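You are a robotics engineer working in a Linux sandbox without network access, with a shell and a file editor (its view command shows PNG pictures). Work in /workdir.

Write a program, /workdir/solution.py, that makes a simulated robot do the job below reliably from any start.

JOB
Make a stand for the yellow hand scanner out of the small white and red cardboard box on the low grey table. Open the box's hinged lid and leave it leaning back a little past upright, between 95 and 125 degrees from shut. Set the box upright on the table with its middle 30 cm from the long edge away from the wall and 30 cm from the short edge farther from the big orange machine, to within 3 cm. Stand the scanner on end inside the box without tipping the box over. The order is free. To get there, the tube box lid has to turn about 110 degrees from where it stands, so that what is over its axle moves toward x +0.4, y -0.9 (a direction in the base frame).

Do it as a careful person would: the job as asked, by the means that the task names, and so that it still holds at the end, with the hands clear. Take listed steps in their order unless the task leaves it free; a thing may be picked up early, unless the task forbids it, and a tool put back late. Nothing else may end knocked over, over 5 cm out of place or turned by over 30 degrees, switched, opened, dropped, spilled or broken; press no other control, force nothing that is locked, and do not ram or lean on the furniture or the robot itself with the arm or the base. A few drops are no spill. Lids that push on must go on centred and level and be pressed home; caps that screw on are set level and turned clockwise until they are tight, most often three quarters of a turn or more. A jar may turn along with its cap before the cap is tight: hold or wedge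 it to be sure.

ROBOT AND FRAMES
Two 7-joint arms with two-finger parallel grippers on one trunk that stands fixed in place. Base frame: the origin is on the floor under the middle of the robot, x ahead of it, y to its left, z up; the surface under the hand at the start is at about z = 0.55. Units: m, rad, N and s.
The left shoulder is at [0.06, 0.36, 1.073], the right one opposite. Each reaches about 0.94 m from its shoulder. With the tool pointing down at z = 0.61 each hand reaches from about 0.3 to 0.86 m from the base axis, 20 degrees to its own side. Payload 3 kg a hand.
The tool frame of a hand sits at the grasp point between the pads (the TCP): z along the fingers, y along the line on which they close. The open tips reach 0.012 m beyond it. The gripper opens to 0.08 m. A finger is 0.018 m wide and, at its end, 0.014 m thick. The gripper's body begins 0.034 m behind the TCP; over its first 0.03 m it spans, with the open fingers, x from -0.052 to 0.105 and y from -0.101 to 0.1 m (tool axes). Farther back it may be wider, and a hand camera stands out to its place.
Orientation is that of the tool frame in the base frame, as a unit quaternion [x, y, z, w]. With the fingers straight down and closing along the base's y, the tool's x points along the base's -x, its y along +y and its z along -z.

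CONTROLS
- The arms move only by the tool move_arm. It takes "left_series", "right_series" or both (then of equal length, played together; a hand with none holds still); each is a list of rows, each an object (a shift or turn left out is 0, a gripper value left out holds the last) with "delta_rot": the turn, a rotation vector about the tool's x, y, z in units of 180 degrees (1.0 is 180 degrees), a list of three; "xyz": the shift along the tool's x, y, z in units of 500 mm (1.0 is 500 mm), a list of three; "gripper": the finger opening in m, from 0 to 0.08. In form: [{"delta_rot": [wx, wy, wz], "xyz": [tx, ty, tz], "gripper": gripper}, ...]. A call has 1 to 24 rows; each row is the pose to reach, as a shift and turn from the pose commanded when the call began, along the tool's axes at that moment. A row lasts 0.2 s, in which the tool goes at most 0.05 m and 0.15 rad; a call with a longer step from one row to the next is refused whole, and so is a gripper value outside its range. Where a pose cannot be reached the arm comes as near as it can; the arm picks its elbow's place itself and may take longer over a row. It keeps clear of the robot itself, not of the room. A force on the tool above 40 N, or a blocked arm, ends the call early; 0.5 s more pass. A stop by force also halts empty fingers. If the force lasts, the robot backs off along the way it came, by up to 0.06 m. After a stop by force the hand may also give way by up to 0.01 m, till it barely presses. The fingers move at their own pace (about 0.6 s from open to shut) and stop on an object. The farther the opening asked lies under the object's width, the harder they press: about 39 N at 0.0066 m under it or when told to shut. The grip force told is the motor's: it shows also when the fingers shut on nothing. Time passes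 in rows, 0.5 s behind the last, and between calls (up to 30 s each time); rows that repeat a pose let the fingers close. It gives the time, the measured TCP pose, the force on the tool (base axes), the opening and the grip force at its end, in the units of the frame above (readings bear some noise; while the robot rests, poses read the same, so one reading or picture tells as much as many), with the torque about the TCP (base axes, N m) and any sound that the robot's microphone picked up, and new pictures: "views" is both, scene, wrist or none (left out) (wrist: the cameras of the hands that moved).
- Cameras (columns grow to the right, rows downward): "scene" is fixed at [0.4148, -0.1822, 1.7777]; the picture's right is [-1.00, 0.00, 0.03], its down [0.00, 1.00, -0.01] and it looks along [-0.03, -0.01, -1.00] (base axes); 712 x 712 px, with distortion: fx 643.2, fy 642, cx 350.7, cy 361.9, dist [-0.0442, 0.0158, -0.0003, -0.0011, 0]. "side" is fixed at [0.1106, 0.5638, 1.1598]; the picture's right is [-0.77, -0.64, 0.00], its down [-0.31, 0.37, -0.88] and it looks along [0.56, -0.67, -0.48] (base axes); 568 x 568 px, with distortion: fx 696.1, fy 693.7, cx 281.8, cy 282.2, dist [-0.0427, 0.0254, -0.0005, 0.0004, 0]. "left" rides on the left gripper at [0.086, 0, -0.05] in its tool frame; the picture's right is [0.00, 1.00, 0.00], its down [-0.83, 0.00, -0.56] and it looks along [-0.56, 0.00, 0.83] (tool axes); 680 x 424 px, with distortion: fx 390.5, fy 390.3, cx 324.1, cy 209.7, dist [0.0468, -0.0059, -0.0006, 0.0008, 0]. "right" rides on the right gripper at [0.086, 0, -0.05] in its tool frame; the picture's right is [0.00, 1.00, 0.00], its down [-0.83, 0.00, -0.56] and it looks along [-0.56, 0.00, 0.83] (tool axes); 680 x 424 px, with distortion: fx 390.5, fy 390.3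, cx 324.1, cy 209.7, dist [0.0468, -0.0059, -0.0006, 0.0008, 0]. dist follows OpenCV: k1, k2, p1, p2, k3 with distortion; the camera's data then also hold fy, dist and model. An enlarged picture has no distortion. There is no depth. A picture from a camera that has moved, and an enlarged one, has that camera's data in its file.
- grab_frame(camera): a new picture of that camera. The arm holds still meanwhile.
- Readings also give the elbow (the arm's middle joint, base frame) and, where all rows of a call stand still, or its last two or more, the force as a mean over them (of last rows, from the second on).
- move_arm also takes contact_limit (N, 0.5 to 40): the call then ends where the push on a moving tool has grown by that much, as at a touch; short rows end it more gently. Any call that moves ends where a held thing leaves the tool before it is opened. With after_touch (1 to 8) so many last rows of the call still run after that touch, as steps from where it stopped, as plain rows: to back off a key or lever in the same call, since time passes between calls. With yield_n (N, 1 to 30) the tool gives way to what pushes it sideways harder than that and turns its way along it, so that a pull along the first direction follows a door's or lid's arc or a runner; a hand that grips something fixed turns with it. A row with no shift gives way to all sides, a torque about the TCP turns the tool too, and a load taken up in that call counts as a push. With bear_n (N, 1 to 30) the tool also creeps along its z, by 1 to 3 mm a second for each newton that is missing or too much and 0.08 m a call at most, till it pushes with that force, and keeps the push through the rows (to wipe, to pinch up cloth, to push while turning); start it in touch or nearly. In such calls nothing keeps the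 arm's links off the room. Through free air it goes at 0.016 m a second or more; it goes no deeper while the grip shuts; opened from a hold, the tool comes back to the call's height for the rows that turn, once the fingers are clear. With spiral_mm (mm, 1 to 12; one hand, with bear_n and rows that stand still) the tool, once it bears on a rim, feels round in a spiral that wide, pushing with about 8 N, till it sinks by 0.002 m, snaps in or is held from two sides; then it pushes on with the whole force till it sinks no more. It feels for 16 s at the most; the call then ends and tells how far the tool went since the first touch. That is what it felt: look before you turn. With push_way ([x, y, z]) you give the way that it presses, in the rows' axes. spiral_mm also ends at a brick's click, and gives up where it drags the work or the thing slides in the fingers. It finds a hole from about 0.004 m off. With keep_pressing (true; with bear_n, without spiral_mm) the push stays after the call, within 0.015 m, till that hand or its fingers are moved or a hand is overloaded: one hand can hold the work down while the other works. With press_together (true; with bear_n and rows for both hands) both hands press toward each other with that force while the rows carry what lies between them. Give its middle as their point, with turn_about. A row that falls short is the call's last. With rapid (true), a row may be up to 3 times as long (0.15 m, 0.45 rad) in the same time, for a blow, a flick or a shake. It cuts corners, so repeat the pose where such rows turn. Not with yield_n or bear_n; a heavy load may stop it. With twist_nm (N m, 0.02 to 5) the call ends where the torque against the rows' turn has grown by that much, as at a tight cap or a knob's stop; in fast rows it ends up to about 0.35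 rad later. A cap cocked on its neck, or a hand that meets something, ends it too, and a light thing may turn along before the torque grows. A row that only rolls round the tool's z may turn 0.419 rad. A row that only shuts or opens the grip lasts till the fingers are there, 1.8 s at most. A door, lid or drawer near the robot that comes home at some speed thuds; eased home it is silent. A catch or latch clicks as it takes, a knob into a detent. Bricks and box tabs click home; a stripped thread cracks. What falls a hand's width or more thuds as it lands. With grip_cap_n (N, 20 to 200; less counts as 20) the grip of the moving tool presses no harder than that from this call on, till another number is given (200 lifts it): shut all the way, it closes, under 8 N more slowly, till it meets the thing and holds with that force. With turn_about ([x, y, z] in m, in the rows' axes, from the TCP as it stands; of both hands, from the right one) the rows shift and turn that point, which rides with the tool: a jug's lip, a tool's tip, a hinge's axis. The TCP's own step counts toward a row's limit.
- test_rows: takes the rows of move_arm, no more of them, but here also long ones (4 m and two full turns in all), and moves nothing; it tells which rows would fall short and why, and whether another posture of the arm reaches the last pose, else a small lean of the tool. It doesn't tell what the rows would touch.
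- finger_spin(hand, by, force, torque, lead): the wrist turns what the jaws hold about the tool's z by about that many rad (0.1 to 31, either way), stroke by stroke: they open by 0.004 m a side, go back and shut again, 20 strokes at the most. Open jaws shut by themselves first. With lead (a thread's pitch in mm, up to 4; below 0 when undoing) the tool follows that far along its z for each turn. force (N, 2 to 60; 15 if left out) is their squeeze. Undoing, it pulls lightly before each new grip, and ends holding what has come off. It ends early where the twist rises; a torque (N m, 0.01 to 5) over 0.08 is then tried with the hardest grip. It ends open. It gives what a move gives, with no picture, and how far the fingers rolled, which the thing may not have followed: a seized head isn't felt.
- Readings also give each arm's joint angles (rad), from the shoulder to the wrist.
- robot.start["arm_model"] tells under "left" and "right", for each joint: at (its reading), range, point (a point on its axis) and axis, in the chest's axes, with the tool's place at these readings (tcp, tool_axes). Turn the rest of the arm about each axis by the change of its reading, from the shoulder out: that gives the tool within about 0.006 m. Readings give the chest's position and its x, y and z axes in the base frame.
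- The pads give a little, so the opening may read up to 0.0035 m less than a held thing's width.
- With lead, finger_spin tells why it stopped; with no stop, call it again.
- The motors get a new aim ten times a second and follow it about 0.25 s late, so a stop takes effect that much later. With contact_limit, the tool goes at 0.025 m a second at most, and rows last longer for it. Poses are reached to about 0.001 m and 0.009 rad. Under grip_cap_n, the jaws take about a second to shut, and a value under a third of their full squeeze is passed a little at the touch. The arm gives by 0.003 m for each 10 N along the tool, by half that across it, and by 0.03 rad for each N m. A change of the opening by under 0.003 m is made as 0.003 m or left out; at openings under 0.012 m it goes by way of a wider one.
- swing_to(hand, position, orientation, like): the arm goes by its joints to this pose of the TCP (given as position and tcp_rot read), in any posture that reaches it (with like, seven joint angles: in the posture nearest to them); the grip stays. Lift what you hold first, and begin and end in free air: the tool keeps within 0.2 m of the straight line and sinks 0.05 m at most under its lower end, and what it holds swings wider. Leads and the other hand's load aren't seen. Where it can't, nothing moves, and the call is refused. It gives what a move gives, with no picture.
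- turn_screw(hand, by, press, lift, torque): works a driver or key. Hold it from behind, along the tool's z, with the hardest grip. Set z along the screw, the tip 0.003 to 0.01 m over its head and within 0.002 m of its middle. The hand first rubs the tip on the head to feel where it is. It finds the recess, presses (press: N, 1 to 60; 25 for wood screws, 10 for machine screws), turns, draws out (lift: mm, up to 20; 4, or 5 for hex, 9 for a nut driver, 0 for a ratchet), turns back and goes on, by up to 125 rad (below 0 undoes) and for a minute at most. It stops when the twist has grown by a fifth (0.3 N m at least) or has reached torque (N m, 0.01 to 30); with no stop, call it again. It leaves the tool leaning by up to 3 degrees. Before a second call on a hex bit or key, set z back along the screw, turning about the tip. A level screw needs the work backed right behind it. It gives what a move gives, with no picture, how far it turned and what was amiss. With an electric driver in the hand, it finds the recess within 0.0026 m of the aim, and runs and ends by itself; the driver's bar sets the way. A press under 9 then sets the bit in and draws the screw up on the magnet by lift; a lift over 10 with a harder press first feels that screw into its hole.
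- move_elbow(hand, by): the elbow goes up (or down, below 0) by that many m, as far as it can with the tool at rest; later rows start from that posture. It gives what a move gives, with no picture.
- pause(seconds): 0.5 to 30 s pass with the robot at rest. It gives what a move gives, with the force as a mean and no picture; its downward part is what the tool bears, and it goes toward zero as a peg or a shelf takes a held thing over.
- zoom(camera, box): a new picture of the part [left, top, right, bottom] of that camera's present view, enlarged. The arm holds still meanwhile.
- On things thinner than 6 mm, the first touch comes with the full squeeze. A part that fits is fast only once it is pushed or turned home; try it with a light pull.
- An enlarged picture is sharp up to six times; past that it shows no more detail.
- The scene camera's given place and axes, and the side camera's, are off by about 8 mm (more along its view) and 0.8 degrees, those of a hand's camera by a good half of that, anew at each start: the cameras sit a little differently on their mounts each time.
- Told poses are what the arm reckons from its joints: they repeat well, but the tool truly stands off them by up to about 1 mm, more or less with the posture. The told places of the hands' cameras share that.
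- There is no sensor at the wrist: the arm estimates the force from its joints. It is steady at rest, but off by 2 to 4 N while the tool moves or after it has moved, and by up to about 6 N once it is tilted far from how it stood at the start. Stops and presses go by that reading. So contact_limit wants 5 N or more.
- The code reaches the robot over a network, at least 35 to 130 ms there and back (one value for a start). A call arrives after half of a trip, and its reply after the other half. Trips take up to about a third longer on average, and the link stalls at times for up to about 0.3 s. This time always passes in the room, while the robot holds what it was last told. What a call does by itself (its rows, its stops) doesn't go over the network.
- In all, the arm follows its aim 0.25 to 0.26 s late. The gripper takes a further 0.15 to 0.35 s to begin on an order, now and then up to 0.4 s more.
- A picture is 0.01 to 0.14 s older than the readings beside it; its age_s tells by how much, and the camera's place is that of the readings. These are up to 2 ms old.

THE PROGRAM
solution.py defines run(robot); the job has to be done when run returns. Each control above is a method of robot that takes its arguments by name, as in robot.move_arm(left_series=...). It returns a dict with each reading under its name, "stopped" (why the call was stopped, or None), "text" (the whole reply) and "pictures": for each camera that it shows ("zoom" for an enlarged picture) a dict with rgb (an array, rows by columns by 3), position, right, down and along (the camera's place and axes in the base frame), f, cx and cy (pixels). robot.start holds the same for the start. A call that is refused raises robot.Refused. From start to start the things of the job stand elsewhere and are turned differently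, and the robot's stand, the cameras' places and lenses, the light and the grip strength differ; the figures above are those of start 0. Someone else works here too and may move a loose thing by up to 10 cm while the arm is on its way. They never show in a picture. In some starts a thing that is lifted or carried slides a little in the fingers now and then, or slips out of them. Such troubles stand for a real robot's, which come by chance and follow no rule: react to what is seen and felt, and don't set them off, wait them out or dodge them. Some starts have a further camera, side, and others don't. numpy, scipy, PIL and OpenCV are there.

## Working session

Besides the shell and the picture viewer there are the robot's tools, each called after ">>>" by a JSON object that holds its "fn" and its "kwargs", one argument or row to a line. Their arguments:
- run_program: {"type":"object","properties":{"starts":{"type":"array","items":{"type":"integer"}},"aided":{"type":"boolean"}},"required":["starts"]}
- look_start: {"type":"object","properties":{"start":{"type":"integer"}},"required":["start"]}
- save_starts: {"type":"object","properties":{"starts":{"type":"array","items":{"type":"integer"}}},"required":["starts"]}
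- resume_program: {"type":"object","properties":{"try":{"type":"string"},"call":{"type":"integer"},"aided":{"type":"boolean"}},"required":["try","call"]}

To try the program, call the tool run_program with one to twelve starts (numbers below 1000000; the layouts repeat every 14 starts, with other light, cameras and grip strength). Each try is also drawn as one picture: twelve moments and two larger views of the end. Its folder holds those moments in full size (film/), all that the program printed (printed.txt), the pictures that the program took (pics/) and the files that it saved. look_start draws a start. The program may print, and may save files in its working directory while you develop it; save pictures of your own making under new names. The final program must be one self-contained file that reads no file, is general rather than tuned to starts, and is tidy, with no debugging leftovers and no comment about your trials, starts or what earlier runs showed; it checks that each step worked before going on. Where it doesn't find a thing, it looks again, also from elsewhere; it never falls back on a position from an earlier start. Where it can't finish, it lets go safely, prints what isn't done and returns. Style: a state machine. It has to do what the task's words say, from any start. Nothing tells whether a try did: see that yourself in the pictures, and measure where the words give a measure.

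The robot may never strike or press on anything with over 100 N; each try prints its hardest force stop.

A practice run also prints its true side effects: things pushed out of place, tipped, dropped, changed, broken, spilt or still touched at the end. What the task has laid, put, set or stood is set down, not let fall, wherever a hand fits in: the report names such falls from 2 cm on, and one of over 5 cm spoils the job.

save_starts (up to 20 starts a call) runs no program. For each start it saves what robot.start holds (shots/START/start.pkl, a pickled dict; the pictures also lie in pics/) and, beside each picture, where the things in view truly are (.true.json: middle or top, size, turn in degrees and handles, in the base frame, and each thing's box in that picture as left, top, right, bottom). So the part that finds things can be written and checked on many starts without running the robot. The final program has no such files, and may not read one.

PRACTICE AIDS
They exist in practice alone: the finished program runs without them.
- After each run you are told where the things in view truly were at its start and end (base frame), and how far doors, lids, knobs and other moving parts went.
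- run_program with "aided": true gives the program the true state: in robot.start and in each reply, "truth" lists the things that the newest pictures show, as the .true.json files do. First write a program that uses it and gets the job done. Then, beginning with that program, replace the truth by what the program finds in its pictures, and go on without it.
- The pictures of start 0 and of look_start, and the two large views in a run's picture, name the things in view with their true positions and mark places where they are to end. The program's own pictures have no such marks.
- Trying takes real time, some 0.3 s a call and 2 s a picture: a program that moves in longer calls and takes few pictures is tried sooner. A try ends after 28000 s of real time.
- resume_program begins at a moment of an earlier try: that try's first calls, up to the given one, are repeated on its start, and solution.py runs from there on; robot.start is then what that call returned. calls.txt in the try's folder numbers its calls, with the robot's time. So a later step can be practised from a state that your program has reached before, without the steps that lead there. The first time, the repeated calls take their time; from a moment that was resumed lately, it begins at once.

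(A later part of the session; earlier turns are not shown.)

```bash
cd /workdir; ls runs | tail -20; ls runs/036_start114; cat runs/036_start114/printed.txt; head -150 runs/036_start114/calls.txt
```

```text
034_start105
034_start106
034_start107
034_start96
034_start97
034_start98
034_start99
035_start101
036_start108
036_start109
036_start110
036_start111
036_start112
036_start113
036_start114
036_start115
036_start116
036_start117
036_start118
036_start119
calls.txt
film
film.png
pics
printed.txt
solution.py
Setback in PICK_SCANNER: the scanner slid in the fingers
Setback in STAND_SCANNER: the hand was stopped with the scanner
Setback in INSPECT: the scanner is not where it was
Setback in SURVEY: the table, the box or the scanner does not show
Setback in SURVEY: the table, the box or the scanner does not show
Setback in SURVEY: the table, the box or the scanner does not show
Setback in SURVEY: the table, the box or the scanner does not show
Setback in SURVEY: the table, the box or the scanner does not show
Setback in SURVEY: the table, the box or the scanner does not show
Setback in SURVEY: the table, the box or the scanner does not show
Setback in SURVEY: the table, the box or the scanner does not show
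Setback in SURVEY: the table, the box or the scanner does not show
Setback in SURVEY: the table, the box or the scanner does not show
Setback in SURVEY: the table, the box or the scanner does not show
Setback in SURVEY: the table, the box or the scanner does not show
Setback in SURVEY: the table, the box or the scanner does not show
Not done: open the lid to between 95 and 125 degrees.
Not done: set the box at its place.
Not done: stand the scanner in the box.
1 2.8 s move_arm
2 5.6 s move_arm
3 5.8 s grab_frame
4 13.5 s swing_to
5 15.4 s swing_to
6 15.5 s grab_frame
7 24.7 s swing_to
8 26.7 s swing_to
9 26.9 s grab_frame
10 28.7 s swing_to
11 30.1 s swing_to
12 30.2 s grab_frame
13 35.9 s swing_to
14 37.2 s swing_to
15 37.3 s grab_frame
16 39.2 s swing_to
17 40.6 s swing_to
18 40.7 s grab_frame
19 42.9 s swing_to
20 44.6 s swing_to
21 44.7 s grab_frame
22 45.1 s grab_frame
23 46.5 s swing_to
24 47.8 s swing_to
25 49.6 s move_arm
26 49.8 s grab_frame
27 50.3 s grab_frame
28 53.3 s move_arm
29 53.4 s grab_frame
30 58.9 s move_arm
31 64.3 s move_arm
32 65.8 s move_arm
33 67.6 s move_arm
34 69.2 s swing_to
35 70.9 s swing_to
36 71.0 s grab_frame
37 73.2 s swing_to
38 74.9 s swing_to
39 76.6 s swing_to
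40 78.3 s swing_to
41 80.1 s swing_to
42 81.8 s swing_to
43 81.9 s grab_frame
44 82.4 s grab_frame
45 91.6 s swing_to
46 92.9 s swing_to
47 94.1 s move_arm
48 94.2 s grab_frame
49 100.3 s move_arm
50 100.4 s grab_frame
51 102.4 s move_arm
52 104.5 s move_arm
53 109.9 s move_arm
54 110.7 s move_arm
55 111.9 s move_arm
56 113.2 s move_arm
57 115.8 s move_arm
58 117.6 s swing_to
59 119.3 s swing_to
60 121.0 s swing_to
61 122.7 s swing_to
62 124.4 s swing_to
63 126.1 s swing_to
64 126.2 s grab_frame
65 127.9 s swing_to
66 129.3 s swing_to
67 130.7 s swing_to
68 132.0 s swing_to
69 132.1 s grab_frame
70 132.5 s grab_frame
71 135.6 s swing_to
72 137.4 s swing_to
73 140.1 s move_arm
74 140.2 s grab_frame
75 143.1 s move_arm
76 144.5 s move_arm
77 146.2 s move_arm
78 146.3 s grab_frame
79 149.4 s move_arm
80 150.9 s move_arm
81 153.9 s move_arm
82 154.9 s move_arm
83 156.8 s swing_to
84 158.7 s swing_to
85 160.2 s swing_to
86 161.8 s swing_to
87 163.3 s swing_to
88 163.4 s grab_frame
89 165.1 s swing_to
90 166.5 s swing_to
91 167.9 s swing_to
92 169.3 s swing_to
93 169.5 s grab_frame
94 169.8 s grab_frame
95 172.9 s swing_to
96 174.7 s swing_to
97 177.3 s move_arm
98 177.5 s grab_frame
99 180.2 s move_arm
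100 182.0 s move_arm
101 183.6 s move_arm
102 183.7 s grab_frame
103 188.4 s swing_to
104 188.6 s grab_frame
105 190.2 s swing_to
106 190.3 s grab_frame
107 192.2 s swing_to
108 193.1 s move_arm
109 194.5 s move_arm
110 195.7 s move_arm
111 197.5 s swing_to
112 199.1 s swing_to
113 200.7 s swing_to
114 202.3 s swing_to
115 203.9 s swing_to
116 205.6 s swing_to
117 205.7 s grab_frame
118 207.3 s swing_to
119 208.9 s swing_to
120 210.5 s swing_to
121 212.1 s swing_to
122 213.8 s swing_to
123 215.4 s swing_to
124 215.5 s grab_frame
125 217.2 s swing_to
126 218.9 s swing_to
127 219.0 s grab_frame
128 220.1 s move_arm
129 222.4 s swing_to
130 224.1 s swing_to
131 225.7 s swing_to
132 227.4 s swing_to
133 227.5 s grab_frame
134 227.7 s grab_frame
135 227.8 s grab_frame
136 227.9 s grab_frame
137 229.7 s swing_to
138 231.2 s swing_to
139 232.9 s swing_to
140 234.4 s swing_to
141 234.5 s grab_frame
142 236.4 s swing_to
143 238.3 s swing_to
144 238.4 s grab_frame
145 240.0 s swing_to
146 242.4 s swing_to
147 244.0 s swing_to
148 245.6 s swing_to
149 247.2 s swing_to
150 248.9 s swing_to
```

```bash
cd /workdir; wc -l src/*.py; cat src/i_job.py
```

```text
  109 src/a_head.py
   55 src/b_things.py
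  215 src/c_vision.py
  204 src/d_vision2.py
   53 src/e_vision3.py
  308 src/f_kin.py
  114 src/g_routes.py
   98 src/h_arm.py
  604 src/i_job.py
 1760 total
# --------------------------------------------------------------------------
# The job
# --------------------------------------------------------------------------

class State(Enum):
    SURVEY = auto()
    INSPECT = auto()
    CHOOSE = auto()
    DRAG_BOX = auto()
    OPEN_LID = auto()
    MOVE_BOX = auto()
    PICK_SCANNER = auto()
    STAND_SCANNER = auto()
    LAY_SCANNER_ASIDE = auto()
    CLEAR_HANDS = auto()
    RECOVER = auto()
    GIVE_UP = auto()
    END = auto()


class Part(Enum):
    LID = "open the lid to between 95 and 125 degrees"
    BOX = "set the box at its place"
    SCANNER = "stand the scanner in the box"


MOST_SETBACKS = 15
MOST_STEPS = 150
FAIR_MATCH, CLEAR_MATCH = 0.65, 0.85
NEARBY = np.array([0, 15, -15, 30, -30]) * DEG
LID_ANGLES = np.array([0, 15, 30, 45, 60, 75, 90, 100, 110, 120, 135, 150]) * DEG
NEARLY_SHUT = 25 * DEG
AHEAD = Pose(np.array([0.3, 0.2, TABLE_Z]), np.eye(3))  # The table's corner is sought round here.


class Job:
    """What is known of the room, and one method for each state; each returns the next state."""

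    def __init__(self, robot):
        self.robot = robot
        self.troubles = (Setback, robot.Refused, ValueError)  # The last is for a fit that fails.
        self.arms = [Arm(robot, "left"), Arm(robot, "right")]
        self.arm = None             # The working arm; the other one waits at home.
        self.table = self.box = self.scanner = None
        self.edges_measured = False
        self.watched = None         # The idle hand's picture of the box, and what hid parts of it.
        self.in_doubt = False       # Has there been a setback since that picture?
        self.plan = None
        self.after_pick = None
        self.grasp = None           # The tool in the scanner's axes while it is held.
        self.least_slip = 0.008     # Grows with each slip, so that noise cannot stall the job.
        self.away = np.zeros(3)     # The shift that frees the hand from its present work.

    def work(self):
        state, steps, setbacks = State.SURVEY, 0, 0
        while state is not State.END:
            steps += 1
            if steps > MOST_STEPS or setbacks > MOST_SETBACKS:
                state = State.GIVE_UP
            try:
                state = getattr(self, state.name.lower())()
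            except self.troubles as trouble:
                print(f"Setback in {state.name}: {trouble}")
                state, setbacks = State.RECOVER, setbacks + 1

    # ---- What is known

    @property
    def goal(self):
        return self.table.carry([GOAL_FROM_EDGES, -GOAL_FROM_EDGES, 0])

    def other(self, arm):
        return self.arms[arm is self.arms[0]]

    def room(self, arm):
        return furniture(self.table) + self.other(arm).obstacles()

    def undone(self):
        """The parts of the job that the last look did not show as done."""
        if self.box is None or self.scanner is None:
            return list(Part)
        stands = holds(self.box, self.scanner) and abs(self.scanner.R[2, 0]) > np.cos(12 * DEG)
        lid_margin, box_margin = (3 * DEG, 0.007) if stands else (6 * DEG, 0.015)
        done = {Part.LID: abs(self.box.lid - LID_GOAL) < LID_TOLERANCE - lid_margin,
                Part.BOX: np.linalg.norm(self.box.foot.p - self.goal) < GOAL_TOLERANCE - box_margin,
                Part.SCANNER: stands}
        return [part for part in Part if not done[part]]

    # ---- Getting about

    def travel(self, pose, posture):
        """Take the empty hand by its joints to that pose and posture."""
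        arm = self.arm
        way = free_way(arm.chain, arm.joints, posture, [*self.room(arm), TRAVEL_FLOOR])
        require(way, "there is no clear way for the arm")
        for via in way[:-1]:
            require(arm.swing(arm.chain.pose(via), via), "the arm was stopped on its way")
        require(arm.swing(pose, posture), "the arm was stopped on its way")

    def begin(self, plan):
        self.travel(plan.route.approach[0], plan.posture)

    def carry(self, plan, things):
        """Take the scanner to where the plan's route begins, or till it slips; how far it did."""
        arm = self.arm
        way = carrying_way(arm.chain, arm.joints, plan.posture, [*self.room(arm), *things],
                           plan.route.load, self.table, self.box)
        require(way, "there is no clear way for the scanner")
        for via in way:
            require(arm.swing(arm.chain.pose(via), via), "the hand was stopped with the scanner")
            if slip := self.check_grasp():
                return slip
        return 0.0

    def withdraw(self):
        """Bring the hand from its work up to where it can travel."""
        away, self.away = self.away, np.zeros(3)
        self.arm.follow(retreat(self.arm.aim, away), 0.02)

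    def let_go(self):
        """Open the fingers if they pinch the box or nothing, and take the hand up."""
        if self.arm.width < 0.025:
            self.arm.grip(0.05)
        self.withdraw()

    def send_home(self):
        if self.arm and self.arm.pose.gap(self.arm.home)[0] > 0.01:
            self.travel(self.arm.home, self.arm.home_joints)

    def take_over(self, arm):
        if arm is not self.arm:
            self.send_home()
            self.arm = arm

    def set_down(self, pose, away):
        """Lower the scanner toward that pose of the tool till it is felt to bear, then let go."""
        arm = self.arm
        require(arm.has_scanner(), "the scanner is not in the hand")
        bears = not arm.follow([pose.shifted(-UP * 0.02)], 0.003, contact_limit=6)
        require(bears, "the scanner met nothing to rest on")
        self.scanner, self.grasp, self.away = arm.pose @ self.grasp.inverse(), None, away
        arm.grip(0.07)
        self.withdraw()

    # ---- Looking

    def view_from(self, target, distance, sides, lean, aside=0.0):
        """A picture of the target from the first of the sides that suits the arm, or None."""
        def route_of(side):
            return Route([looking(self.arm.camera, target, distance, side, lean, aside)])

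        plan = self.best_plan([self.arm], route_of, [(0.05 * k, s) for k, s in enumerate(sides)])
        if not plan:
            return None
        self.begin(plan)
        return self.arm.look()

    def wide_views(self):
        """Pictures from all cameras as they stand, then from a hand over each part of the table."""
        for camera in ("scene", "left", "right", "side"):
            if camera in self.robot.start["pictures"]:
                yield View(self.robot.grab_frame(camera=camera)["pictures"][camera])
        if self.table is not None:
            for arm, x in product(self.arms, (-0.15, 0.15)):
                self.take_over(arm)
                view = self.view_from(self.goal + [x, 0.12 * arm.outward, 0], 0.45,
                                      np.pi + 3 * NEARBY, 20 * DEG)
                if view:
                    yield view

    def spot_box(self, view):
        """Seek the box in this picture, near where it was; how well its lid matches."""
        box = fit_box(view, self.box, self.box.lid == 0)
        if print_match(view, box) < CLEAR_MATCH:
            found, _ = find_box(view, box.foot.p, 0.14, ALL_ROUND, LID_ANGLES)
            box = max(box, found or box, key=partial(print_match, view))
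        if box.lid < 4 * DEG:
            box = fit_box(view, replace(box, lid=0), True)
        match = print_match(view, box)
        if match > FAIR_MATCH:
            self.box = box
        return match

    def view_box(self, swings=(40, -40), lean=0, aside=0.0):
        """A picture that shows the lid: from these angles off its front, or else from elsewhere."""
        spots = [(0.26, swings, lean, aside), (0.3, np.negative(swings), 10, 0),
                 (0.36, swings, 30, 0), *((0.36, [swing], -10, 0) for swing in (0, 90, -90, 180))]
        best_match, best_view, best_box = FAIR_MATCH, None, None
        for distance, swings, lean, aside in spots:
            middle = self.box.lid_at(self.box.lid).carry([LID_LENGTH / 2, 0, 0])
            front, usual = (self.box.facing, -10) if self.box.lid > 50 * DEG else (np.pi, 10)
            sides = [front + swing * DEG + near for near in NEARBY for swing in swings]
            view = self.view_from(middle, distance, sides, (usual + lean) * DEG, aside)
            match = self.spot_box(view) if view else 0.0
            if match > best_match:
                best_match, best_view, best_box = match, view, self.box
            if match > CLEAR_MATCH:
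                break
        self.box = best_box
        require(best_view, "the box is not where it was")
        return best_view

    def calibrate(self):
        """Learn how the working hand's camera sits on its mount."""
        views = [self.view_box([swing], lean, aside)
                 for swing, lean, aside in ((45, -5, 0.05), (0, 20, 0.0), (-45, 0, -0.05))]
        mount, box = fit_mount(views, self.box)
        worst = min(print_match(view, box) for view in views)
        require(worst > FAIR_MATCH, "the box has been moved")
        self.arm.mount, self.box = mount, box

    def measure_edges(self):
        """Find the two edges that the goal is measured from, from over the table's corner."""
        yaws = np.arange(-3, 3.1, 0.5) * DEG
        for inward in (0.13, 0.08, 0.18):
            view = self.view_from(self.table.carry([inward, -inward, 0]), 0.5,
                                  np.array([180, 135, 225, 90, 270]) * DEG, 25 * DEG)
            if view:
                table, seen = find_table(view, self.table, 0.04, yaws, 0.002)
                if seen > 0.1:
                    self.table, self.edges_measured = table, True
                    return
        raise Setback("the table's edges do not show")

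    def view_scanner(self):
        """Find the scanner near where it was; it takes two views unless it lies button up."""
        inside = holds(self.box, self.scanner)
        front, lean = (self.box.facing, 0.0) if inside else (np.pi, 20 * DEG)
        swings = (50, -50, 0, 100, -100, 25) if inside else (0, 70, -70, 140, -140, 35)
        place, sights = self.scanner.carry(HANDLE_MIDDLE), []
        for distance, swing in zip(np.repeat([0.3, 0.42], 3), swings):
            view = self.view_from(place, distance, front + swing * DEG + NEARBY, lean)
            scanner, match, sight = find_scanner(view, place, 0.3) if view else (None, 0.0, None)
            if match < 0.4:
                continue
            sights.append(sight)
            whole = view.shows(view.pixels(scanner.carry(HANDLE))).all()
            if match < 0.93 or scanner.R[2, 2] < 0.9 or not whole:
                if len(sights) < 2:
                    place = scanner.carry(HANDLE_MIDDLE)
                    continue
                scanner, match = locate_scanner(sights[-2:])
            if match > 0.75:
                self.scanner = scanner
                return
        self.scanner = None
        raise Setback("the scanner is not where it was")

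    def check_box_stayed(self, load=NO_BALLS):
        """The idle hand's camera tells whether the box has been moved since it was inspected."""
        earlier, balls = self.watched
        alike = likeness(earlier, self.other(self.arm).look(), self.box.corners,
                         np.vstack([balls, self.arm.balls(load)]))
        require(alike is None or alike > 0.65, "the box has been moved")

    def check_lid_below(self):
        """The working hand's camera, just over the shut box, tells the same."""
        view = self.arm.look()
        seen = fit_box(view, self.box, True)
        require(print_match(view, seen) > 0.45 and seen.foot.gap(self.box.foot)[0] < 0.006,
                "the box has been moved")

    def check_scanner_below(self):
        """Just over the lying scanner, it tells whether that has been moved."""
        sights = scanner_sights(self.arm.look(), self.scanner.carry(HANDLE_MIDDLE), 0.06)
        require(sights, "the scanner has been moved")
        seen, match = best_scanner(sights[:1], [self.scanner], table_moves)
        require(match > 0.6 and self.scanner.gap(seen)[0] < 0.01, "the scanner has been moved")

    def check_grasp(self):
        """See that the scanner is still held; how far it has slipped since the last check."""
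        arm = self.arm
        require(arm.has_scanner(), "the scanner is not in the hand")
        if camera_over_handle(self.grasp):
            grasp, match = find_grasp(arm.look(), arm.pose, self.grasp)
            ends = [HEAD_MIDDLE, -HEAD_MIDDLE]
            slip = np.linalg.norm(grasp.local(ends) - self.grasp.local(ends), axis=1).max()
            if match > 0.75 and slip > self.least_slip:
                self.grasp, self.least_slip = grasp, self.least_slip + 0.002
                return slip
        return 0.0

    # ---- Planning

    def best_plan(self, arms, route_of, options, things=()):
        """The cheapest plan; an option is a penalty followed by the arguments of `route_of`."""
        best = Plan()
        for (penalty, *option), arm in product(sorted(options, key=lambda o: o[0]), arms):
            penalty += 0.3 * (arm is not self.arm)
            if penalty < best.cost:
                route = route_of(*option)
                cost, posture = rate_route(arm.chain, arm.joints, route, [*self.room(arm), *things])
                best = min(best, Plan(cost + penalty, arm, posture, route, option))
        return best

    def places_round_box(self):
        places = [self.box.foot.p + reach * heading(way)
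                  for reach, way in product((0.08, 0.15), ALL_ROUND[::4])]
        return [place for place in places if inland(self.table, place) > 0.11]

    def plan_lid(self, box, tilts=(40, 30, 22)):
        """The swing of the lid, if the box has room to give way to it."""
        pushed = box.foot.nudged([-0.025, 0, 0, 0, 0, 0])
        cramped = (inland(self.table, pushed.p) < 0.05
                   or gaps([pushed], BOX_BALLS, furniture(self.table))[0] < 0)
        if cramped and box.lid < NEARLY_SHUT:
            return Plan()
        lean = DEG if box.lid < LID_GOAL else -DEG
        options = [(0.015 * (40 - tilt) + 0.1 * in_front, lean * tilt, in_front)
                   for tilt, in_front in product(tilts, (False, True))]
        return self.best_plan(self.arms, partial(lid_route, box), options,
                              scanner_blocks(self.scanner))

    def plan_drag(self):
        """A slide of the shut box to where its lid is easy to open."""
        best = Plan()
        for place in sorted(self.places_round_box(), key=lambda p: np.linalg.norm(p - self.goal)):
            then = self.plan_lid(Box(*place[:2], self.box.facing, 0.0)).cost
            options = [(then + 0.01 * abs(lean), place, side, lean * DEG)
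                       for side, lean in product(ALL_ROUND[::3], (0, 20, -20))]
            if then < best.cost:
                best = min(best, self.best_plan(self.arms, partial(drag_route, self.box), options,
                                                scanner_blocks(self.scanner)))
            if best.cost < 1.2:
                break
        return best

    def plan_carry(self, place, facing):
        spin = wrap(facing - self.box.facing)
        options = [(0.1 * abs(way) + 25 * lift, place, way, pinch, lift) for way, pinch, lift
                   in product({spin, spin - 2 * np.pi * np.sign(spin)}, PINCHES, (0.01, 0.055))]
        return self.best_plan(self.arms, partial(box_route, self.box), options,
                              scanner_blocks(self.scanner))

    def plan_stand(self, box, arm, grasp):
        options = [(5 * forward + 0.5 * abs(side), forward, side)
                   for forward, side in product((0, 0.01, 0.018, 0.023), NEARBY)]
        return self.best_plan([arm], partial(stand_route, box, grasp), options, box_blocks(box))

    def plan_lay(self, box, arm, grasp, high=False, upright=False):
        """A free spot for the scanner, well away from the box and from the box's goal."""
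        spots = [self.table.carry([x, -y, 0])
                 for x, y in product((0.1, 0.2, 0.3, 0.4), (0.08, 0.15, 0.25, 0.35))]
        about = 0.0 if camera_over_handle(grasp) else np.pi
        options = [(0.003 * abs(way - 190) + 3 * max(0.3 - np.linalg.norm(spot - box.foot.p), 0),
                    spot, way * DEG + about, np.pi / 2 if upright else about)
                   for spot, way in product(spots, (190, 140, 240, 90, 280))
                   if min(np.linalg.norm(spot - p) for p in (self.goal, box.foot.p)) > 0.21]
        return self.best_plan([arm], partial(lay_route, grasp, high), options, box_blocks(box))

    def plan_pick(self, arms, box, grasps, then):
        """The best way to pick the scanner up, with the plan `then(box, arm, grasp)` after it."""
        best = Plan()
        rolls = [roll for roll in np.arange(4) * np.pi / 2
                 if (self.scanner @ scanner_grasp(roll, 0, 0, 0)).R[2, 2] < 0.5]
        for (side, tilt, along), arm, roll in product(grasps, arms, rolls):
            grasp = scanner_grasp(roll, side * DEG, tilt * DEG, along)
            penalty = 0.01 * abs(tilt - 35) + 0.003 * side + 50 * (along - 0.025)
            pick = self.best_plan([arm], partial(pick_route, self.scanner, box),
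                                  [(penalty, grasp)], box_blocks(box))
            if pick < best:
                best = min(best, replace(pick, cost=pick.cost + then(box, arm, grasp).cost))
        return best

    def plan_pick_to_stand(self, arms, box):
        return self.plan_pick(arms, box, STANDING_GRASPS, self.plan_stand)

    def plan_pick_to_lay(self, box):
        return self.plan_pick(self.arms, box, MOVING_GRASPS, self.plan_lay)

    def plan_box_to_goal(self):
        """The carry that leaves the box facing the side from which a hand can bring the scanner."""
        best = Plan()
        for helper, angle in product(self.arms, (120, 140, 100)):
            facing = azimuth(self.goal - helper.chain.points[0]) + angle * DEG * helper.outward
            then = self.plan_pick_to_stand([helper], Box(*self.goal[:2], facing, LID_GOAL)).cost
            if then < best.cost:
                carry = self.plan_carry(self.goal, facing)
                best = min(best, replace(carry, cost=carry.cost + then))
        return best

    def plan_box_aside(self):
        """A carry that makes enough room round the scanner to pick it up."""
        places = sorted(self.places_round_box(), key=lambda p: -np.linalg.norm(p - self.scanner.p))
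        for place in places[:6]:
            if self.plan_pick_to_lay(replace(self.box, x=place[0], y=place[1])):
                if carry := self.plan_carry(place, self.box.facing):
                    return carry
        return Plan()

    def ways_on(self, part):
        """Plans toward that part of the job with their states, the most direct first."""
        if part is Part.LID:
            yield State.OPEN_LID, self.plan_lid(self.box)
            if self.box.lid < NEARLY_SHUT:
                yield State.DRAG_BOX, self.plan_drag()
            yield State.OPEN_LID, self.plan_lid(self.box, (16, 10))
        elif part is Part.BOX:
            yield State.MOVE_BOX, self.plan_box_to_goal()
        else:
            yield State.STAND_SCANNER, self.plan_pick_to_stand(self.arms, self.box)
        yield State.LAY_SCANNER_ASIDE, self.plan_pick_to_lay(self.box)
        if part is not Part.LID:
            yield State.MOVE_BOX, self.plan_box_aside()

    # ---- States

    def survey(self):
        """With the arms out of the way, find the table, the box and the scanner roughly."""
        if self.table is None:
            for arm in self.arms:
                require(arm.follow([arm.home], 0.045, grip=0.08), "the arm was stopped on its way")
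                arm.home_joints = arm.joints
        self.send_home()
        for view in self.wide_views():
            if self.table is None:
                table, seen = find_table(view, AHEAD, 0.2, np.arange(-12, 13, 1.5) * DEG, 0.004)
                if seen < 0.07:
                    continue
                self.table = table
            for lids in ([0], LID_ANGLES[4::2]):
                if self.box is None:
                    box, match = find_box(view, self.goal, 0.36, ALL_ROUND, lids)
                    self.box = box if match > 0.7 else None
            if self.scanner is None:
                scanner, match, _ = find_scanner(view, self.goal + 0.02 * UP, 0.5)
                self.scanner = scanner if match > 0.82 else None
            if self.box and self.scanner:
                return State.INSPECT if self.arm else State.CHOOSE
        raise Setback("the table, the box or the scanner does not show")

    def inspect(self):
        """Look closely at the scanner and the box with the working hand's camera."""
        if self.box is None or self.scanner is None:
            return State.SURVEY
        if self.arm.mount is None:
            self.calibrate()
        if not self.edges_measured:
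            self.measure_edges()
        self.view_scanner()
        self.view_box()
        self.watched = self.other(self.arm).look(), self.arm.balls()
        self.in_doubt = False
        return State.CHOOSE

    def choose(self):
        """Plan the next deed; an arm that takes over looks for itself first."""
        undone = self.undone()
        if not undone:
            return State.CLEAR_HANDS
        state, self.plan = next(((s, p) for s, p in self.ways_on(undone[0]) if p), (None, None))
        require(self.plan, f"neither arm can {undone[0].value}")
        if self.plan.arm is not self.arm:
            self.take_over(self.plan.arm)
            return State.INSPECT
        if state in (State.STAND_SCANNER, State.LAY_SCANNER_ASIDE):
            self.after_pick = state
            return State.PICK_SCANNER
        return state

    def drag_box(self):
        arm, route = self.arm, self.plan.route
        _, hover, press = route.approach
        self.begin(self.plan)
        require(arm.follow([hover], 0.015, grip=0.08), "the hand was stopped over the box")
        self.check_box_stayed()
        touched = not arm.follow([press.shifted(-UP * 0.006)], 0.002, contact_limit=5)
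        require(touched, "the fingers did not meet the lid")
        pressed = arm.aim.shifted(-UP * 0.003)  # The arm gives, which makes a light, even push.
        arrived = arm.follow([pressed, pressed, pressed.shifted(route.work[0].p - press.p)], 0.01)
        self.box = Box(*arm.pose.p[:2], self.box.facing, 0.0)
        require(arrived, "the box did not come all the way")
        self.withdraw()
        return State.INSPECT

    def open_lid(self):
        arm, route = self.arm, self.plan.route
        _, hover, beside = route.approach
        self.begin(self.plan)
        require(arm.follow([hover], 0.02, grip=0.05), "the hand was stopped over the box")
        if self.box.lid == 0:
            self.check_lid_below()
        self.check_box_stayed()
        require(arm.follow([beside], 0.01, contact_limit=8), "the fingers met the box too soon")
        self.check_box_stayed()
        self.away = route.away
        require(arm.follow(route.work, 0.006), "the fingers were stopped at the lid")
        self.box = replace(self.box, lid=LID_GOAL)
        self.withdraw()
        return State.INSPECT

    def move_box(self):
        arm, route = self.arm, self.plan.route
        self.begin(self.plan)
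        arm.grip(0.04)
        for pose in route.approach[1:]:
            self.check_box_stayed()
            require(arm.follow([pose], 0.01, contact_limit=8), "the hand met the box too soon")
        arm.grip(0.0, grip_cap_n=25)
        in_hand = arm.pose.inverse() @ self.box.foot
        arrived = arm.follow(route.work[:-1], 0.012)
        arm.follow([arm.aim.shifted(UP * (route.work[-1].p - arm.aim.p))], 0.005, contact_limit=6)
        foot = arm.pose @ in_hand
        self.box = Box(*foot.p[:2], azimuth(foot.R[:, 0]), self.box.lid)
        arm.grip(0.03)
        require(arrived, "the box did not come all the way")
        self.withdraw()
        return State.INSPECT

    def pick_scanner(self):
        arm, route, (grasp,) = self.arm, self.plan.route, self.plan.option
        _, hover, pick = route.approach
        self.begin(self.plan)
        require(arm.follow([hover], 0.02, grip=0.075), "the hand was stopped over the scanner")
        if holds(self.box, self.scanner):
            self.check_box_stayed()
        else:
            self.check_scanner_below()
        self.away = hover.p - pick.p
        require(arm.follow([pick], 0.01, contact_limit=8), "the fingers met the scanner too soon")
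        arm.grip(0.0, grip_cap_n=200)
        require(arm.has_scanner(), "the fingers missed the scanner")
        self.grasp, self.away = grasp, np.zeros(3)
        require(arm.follow(route.work, 0.01), "the scanner did not come up")
        if self.check_grasp() > 0.012:
            self.set_down(pick, hover.p - pick.p)
            raise Setback("the scanner slid in the fingers")
        return self.after_pick

    def stand_scanner(self):
        """After a slight slip this state begins anew; a bigger one calls for a new grasp."""
        arm = self.arm
        plan = self.plan_stand(self.box, arm, self.grasp)
        if not plan:
            return State.LAY_SCANNER_ASIDE
        route = plan.route
        over, down = route.work
        slip = self.carry(plan, [TABLE_TOP, *box_blocks(self.box)])
        self.check_box_stayed(route.load)
        if not slip:
            require(arm.follow([over], 0.015), "the hand was stopped over the box")
            self.check_box_stayed(route.load)
            slip = self.check_grasp()
        if slip:
            return State.STAND_SCANNER if slip < 0.02 else State.LAY_SCANNER_ASIDE
        require(arm.follow([down.shifted(UP * 0.03)], 0.01, contact_limit=8),
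                "the scanner met the box's rim")
        self.set_down(down, route.away)
        return State.INSPECT

    def lay_scanner_aside(self):
        """After a setback the box may stand elsewhere; the scanner then travels high over it."""
        arm, high = self.arm, self.in_doubt
        self.check_grasp()
        plan = (self.plan_lay(self.box, arm, self.grasp, high)
                or self.plan_lay(self.box, arm, self.grasp, high, upright=True))
        require(plan, "there is no free spot for the scanner")
        route = plan.route
        down, = route.work
        if high:
            require(arm.follow([raised(arm.aim, route.load)], 0.02), "the scanner did not come up")
        if self.carry(plan, [TRAVEL_FLOOR] if high else [TABLE_TOP, *box_blocks(self.box)]):
            return State.LAY_SCANNER_ASIDE
        require(arm.follow([down.shifted(UP * 0.03)], 0.01, contact_limit=8),
                "the scanner met something over the table")
        self.set_down(down, route.away)
        return State.INSPECT

    def clear_hands(self):
        self.send_home()
        self.check_box_stayed()
        print("Done: the scanner stands in the open box, and the box is at its place.")
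        return State.END

    def recover(self):
        """After a setback: lay the scanner down if it is still held, else get the hand clear."""
        arm, self.in_doubt = self.arm, True
        if arm is None:
            return State.SURVEY
        if self.grasp is not None:
            arm.grip(0.0)
            if arm.has_scanner():
                return State.LAY_SCANNER_ASIDE
            lost = arm.pose @ self.grasp.inverse()
            self.scanner, self.grasp = resting(lost.R, lost.p), None
        self.let_go()
        return State.INSPECT

    def give_up(self):
        """Put down what the hand holds, take the hand away and tell what is not done."""
        arm = self.arm
        with suppress(*self.troubles):
            if self.grasp is not None and arm.has_scanner():
                self.set_down(arm.aim.shifted(UP * (TABLE_Z + 0.03 - arm.aim.p)), np.zeros(3))
            if arm:
                self.let_go()
                self.send_home()
        for part in self.undone():
            print(f"Not done: {part.value}.")
        return State.END


def run(robot):
    Job(robot).work()
```

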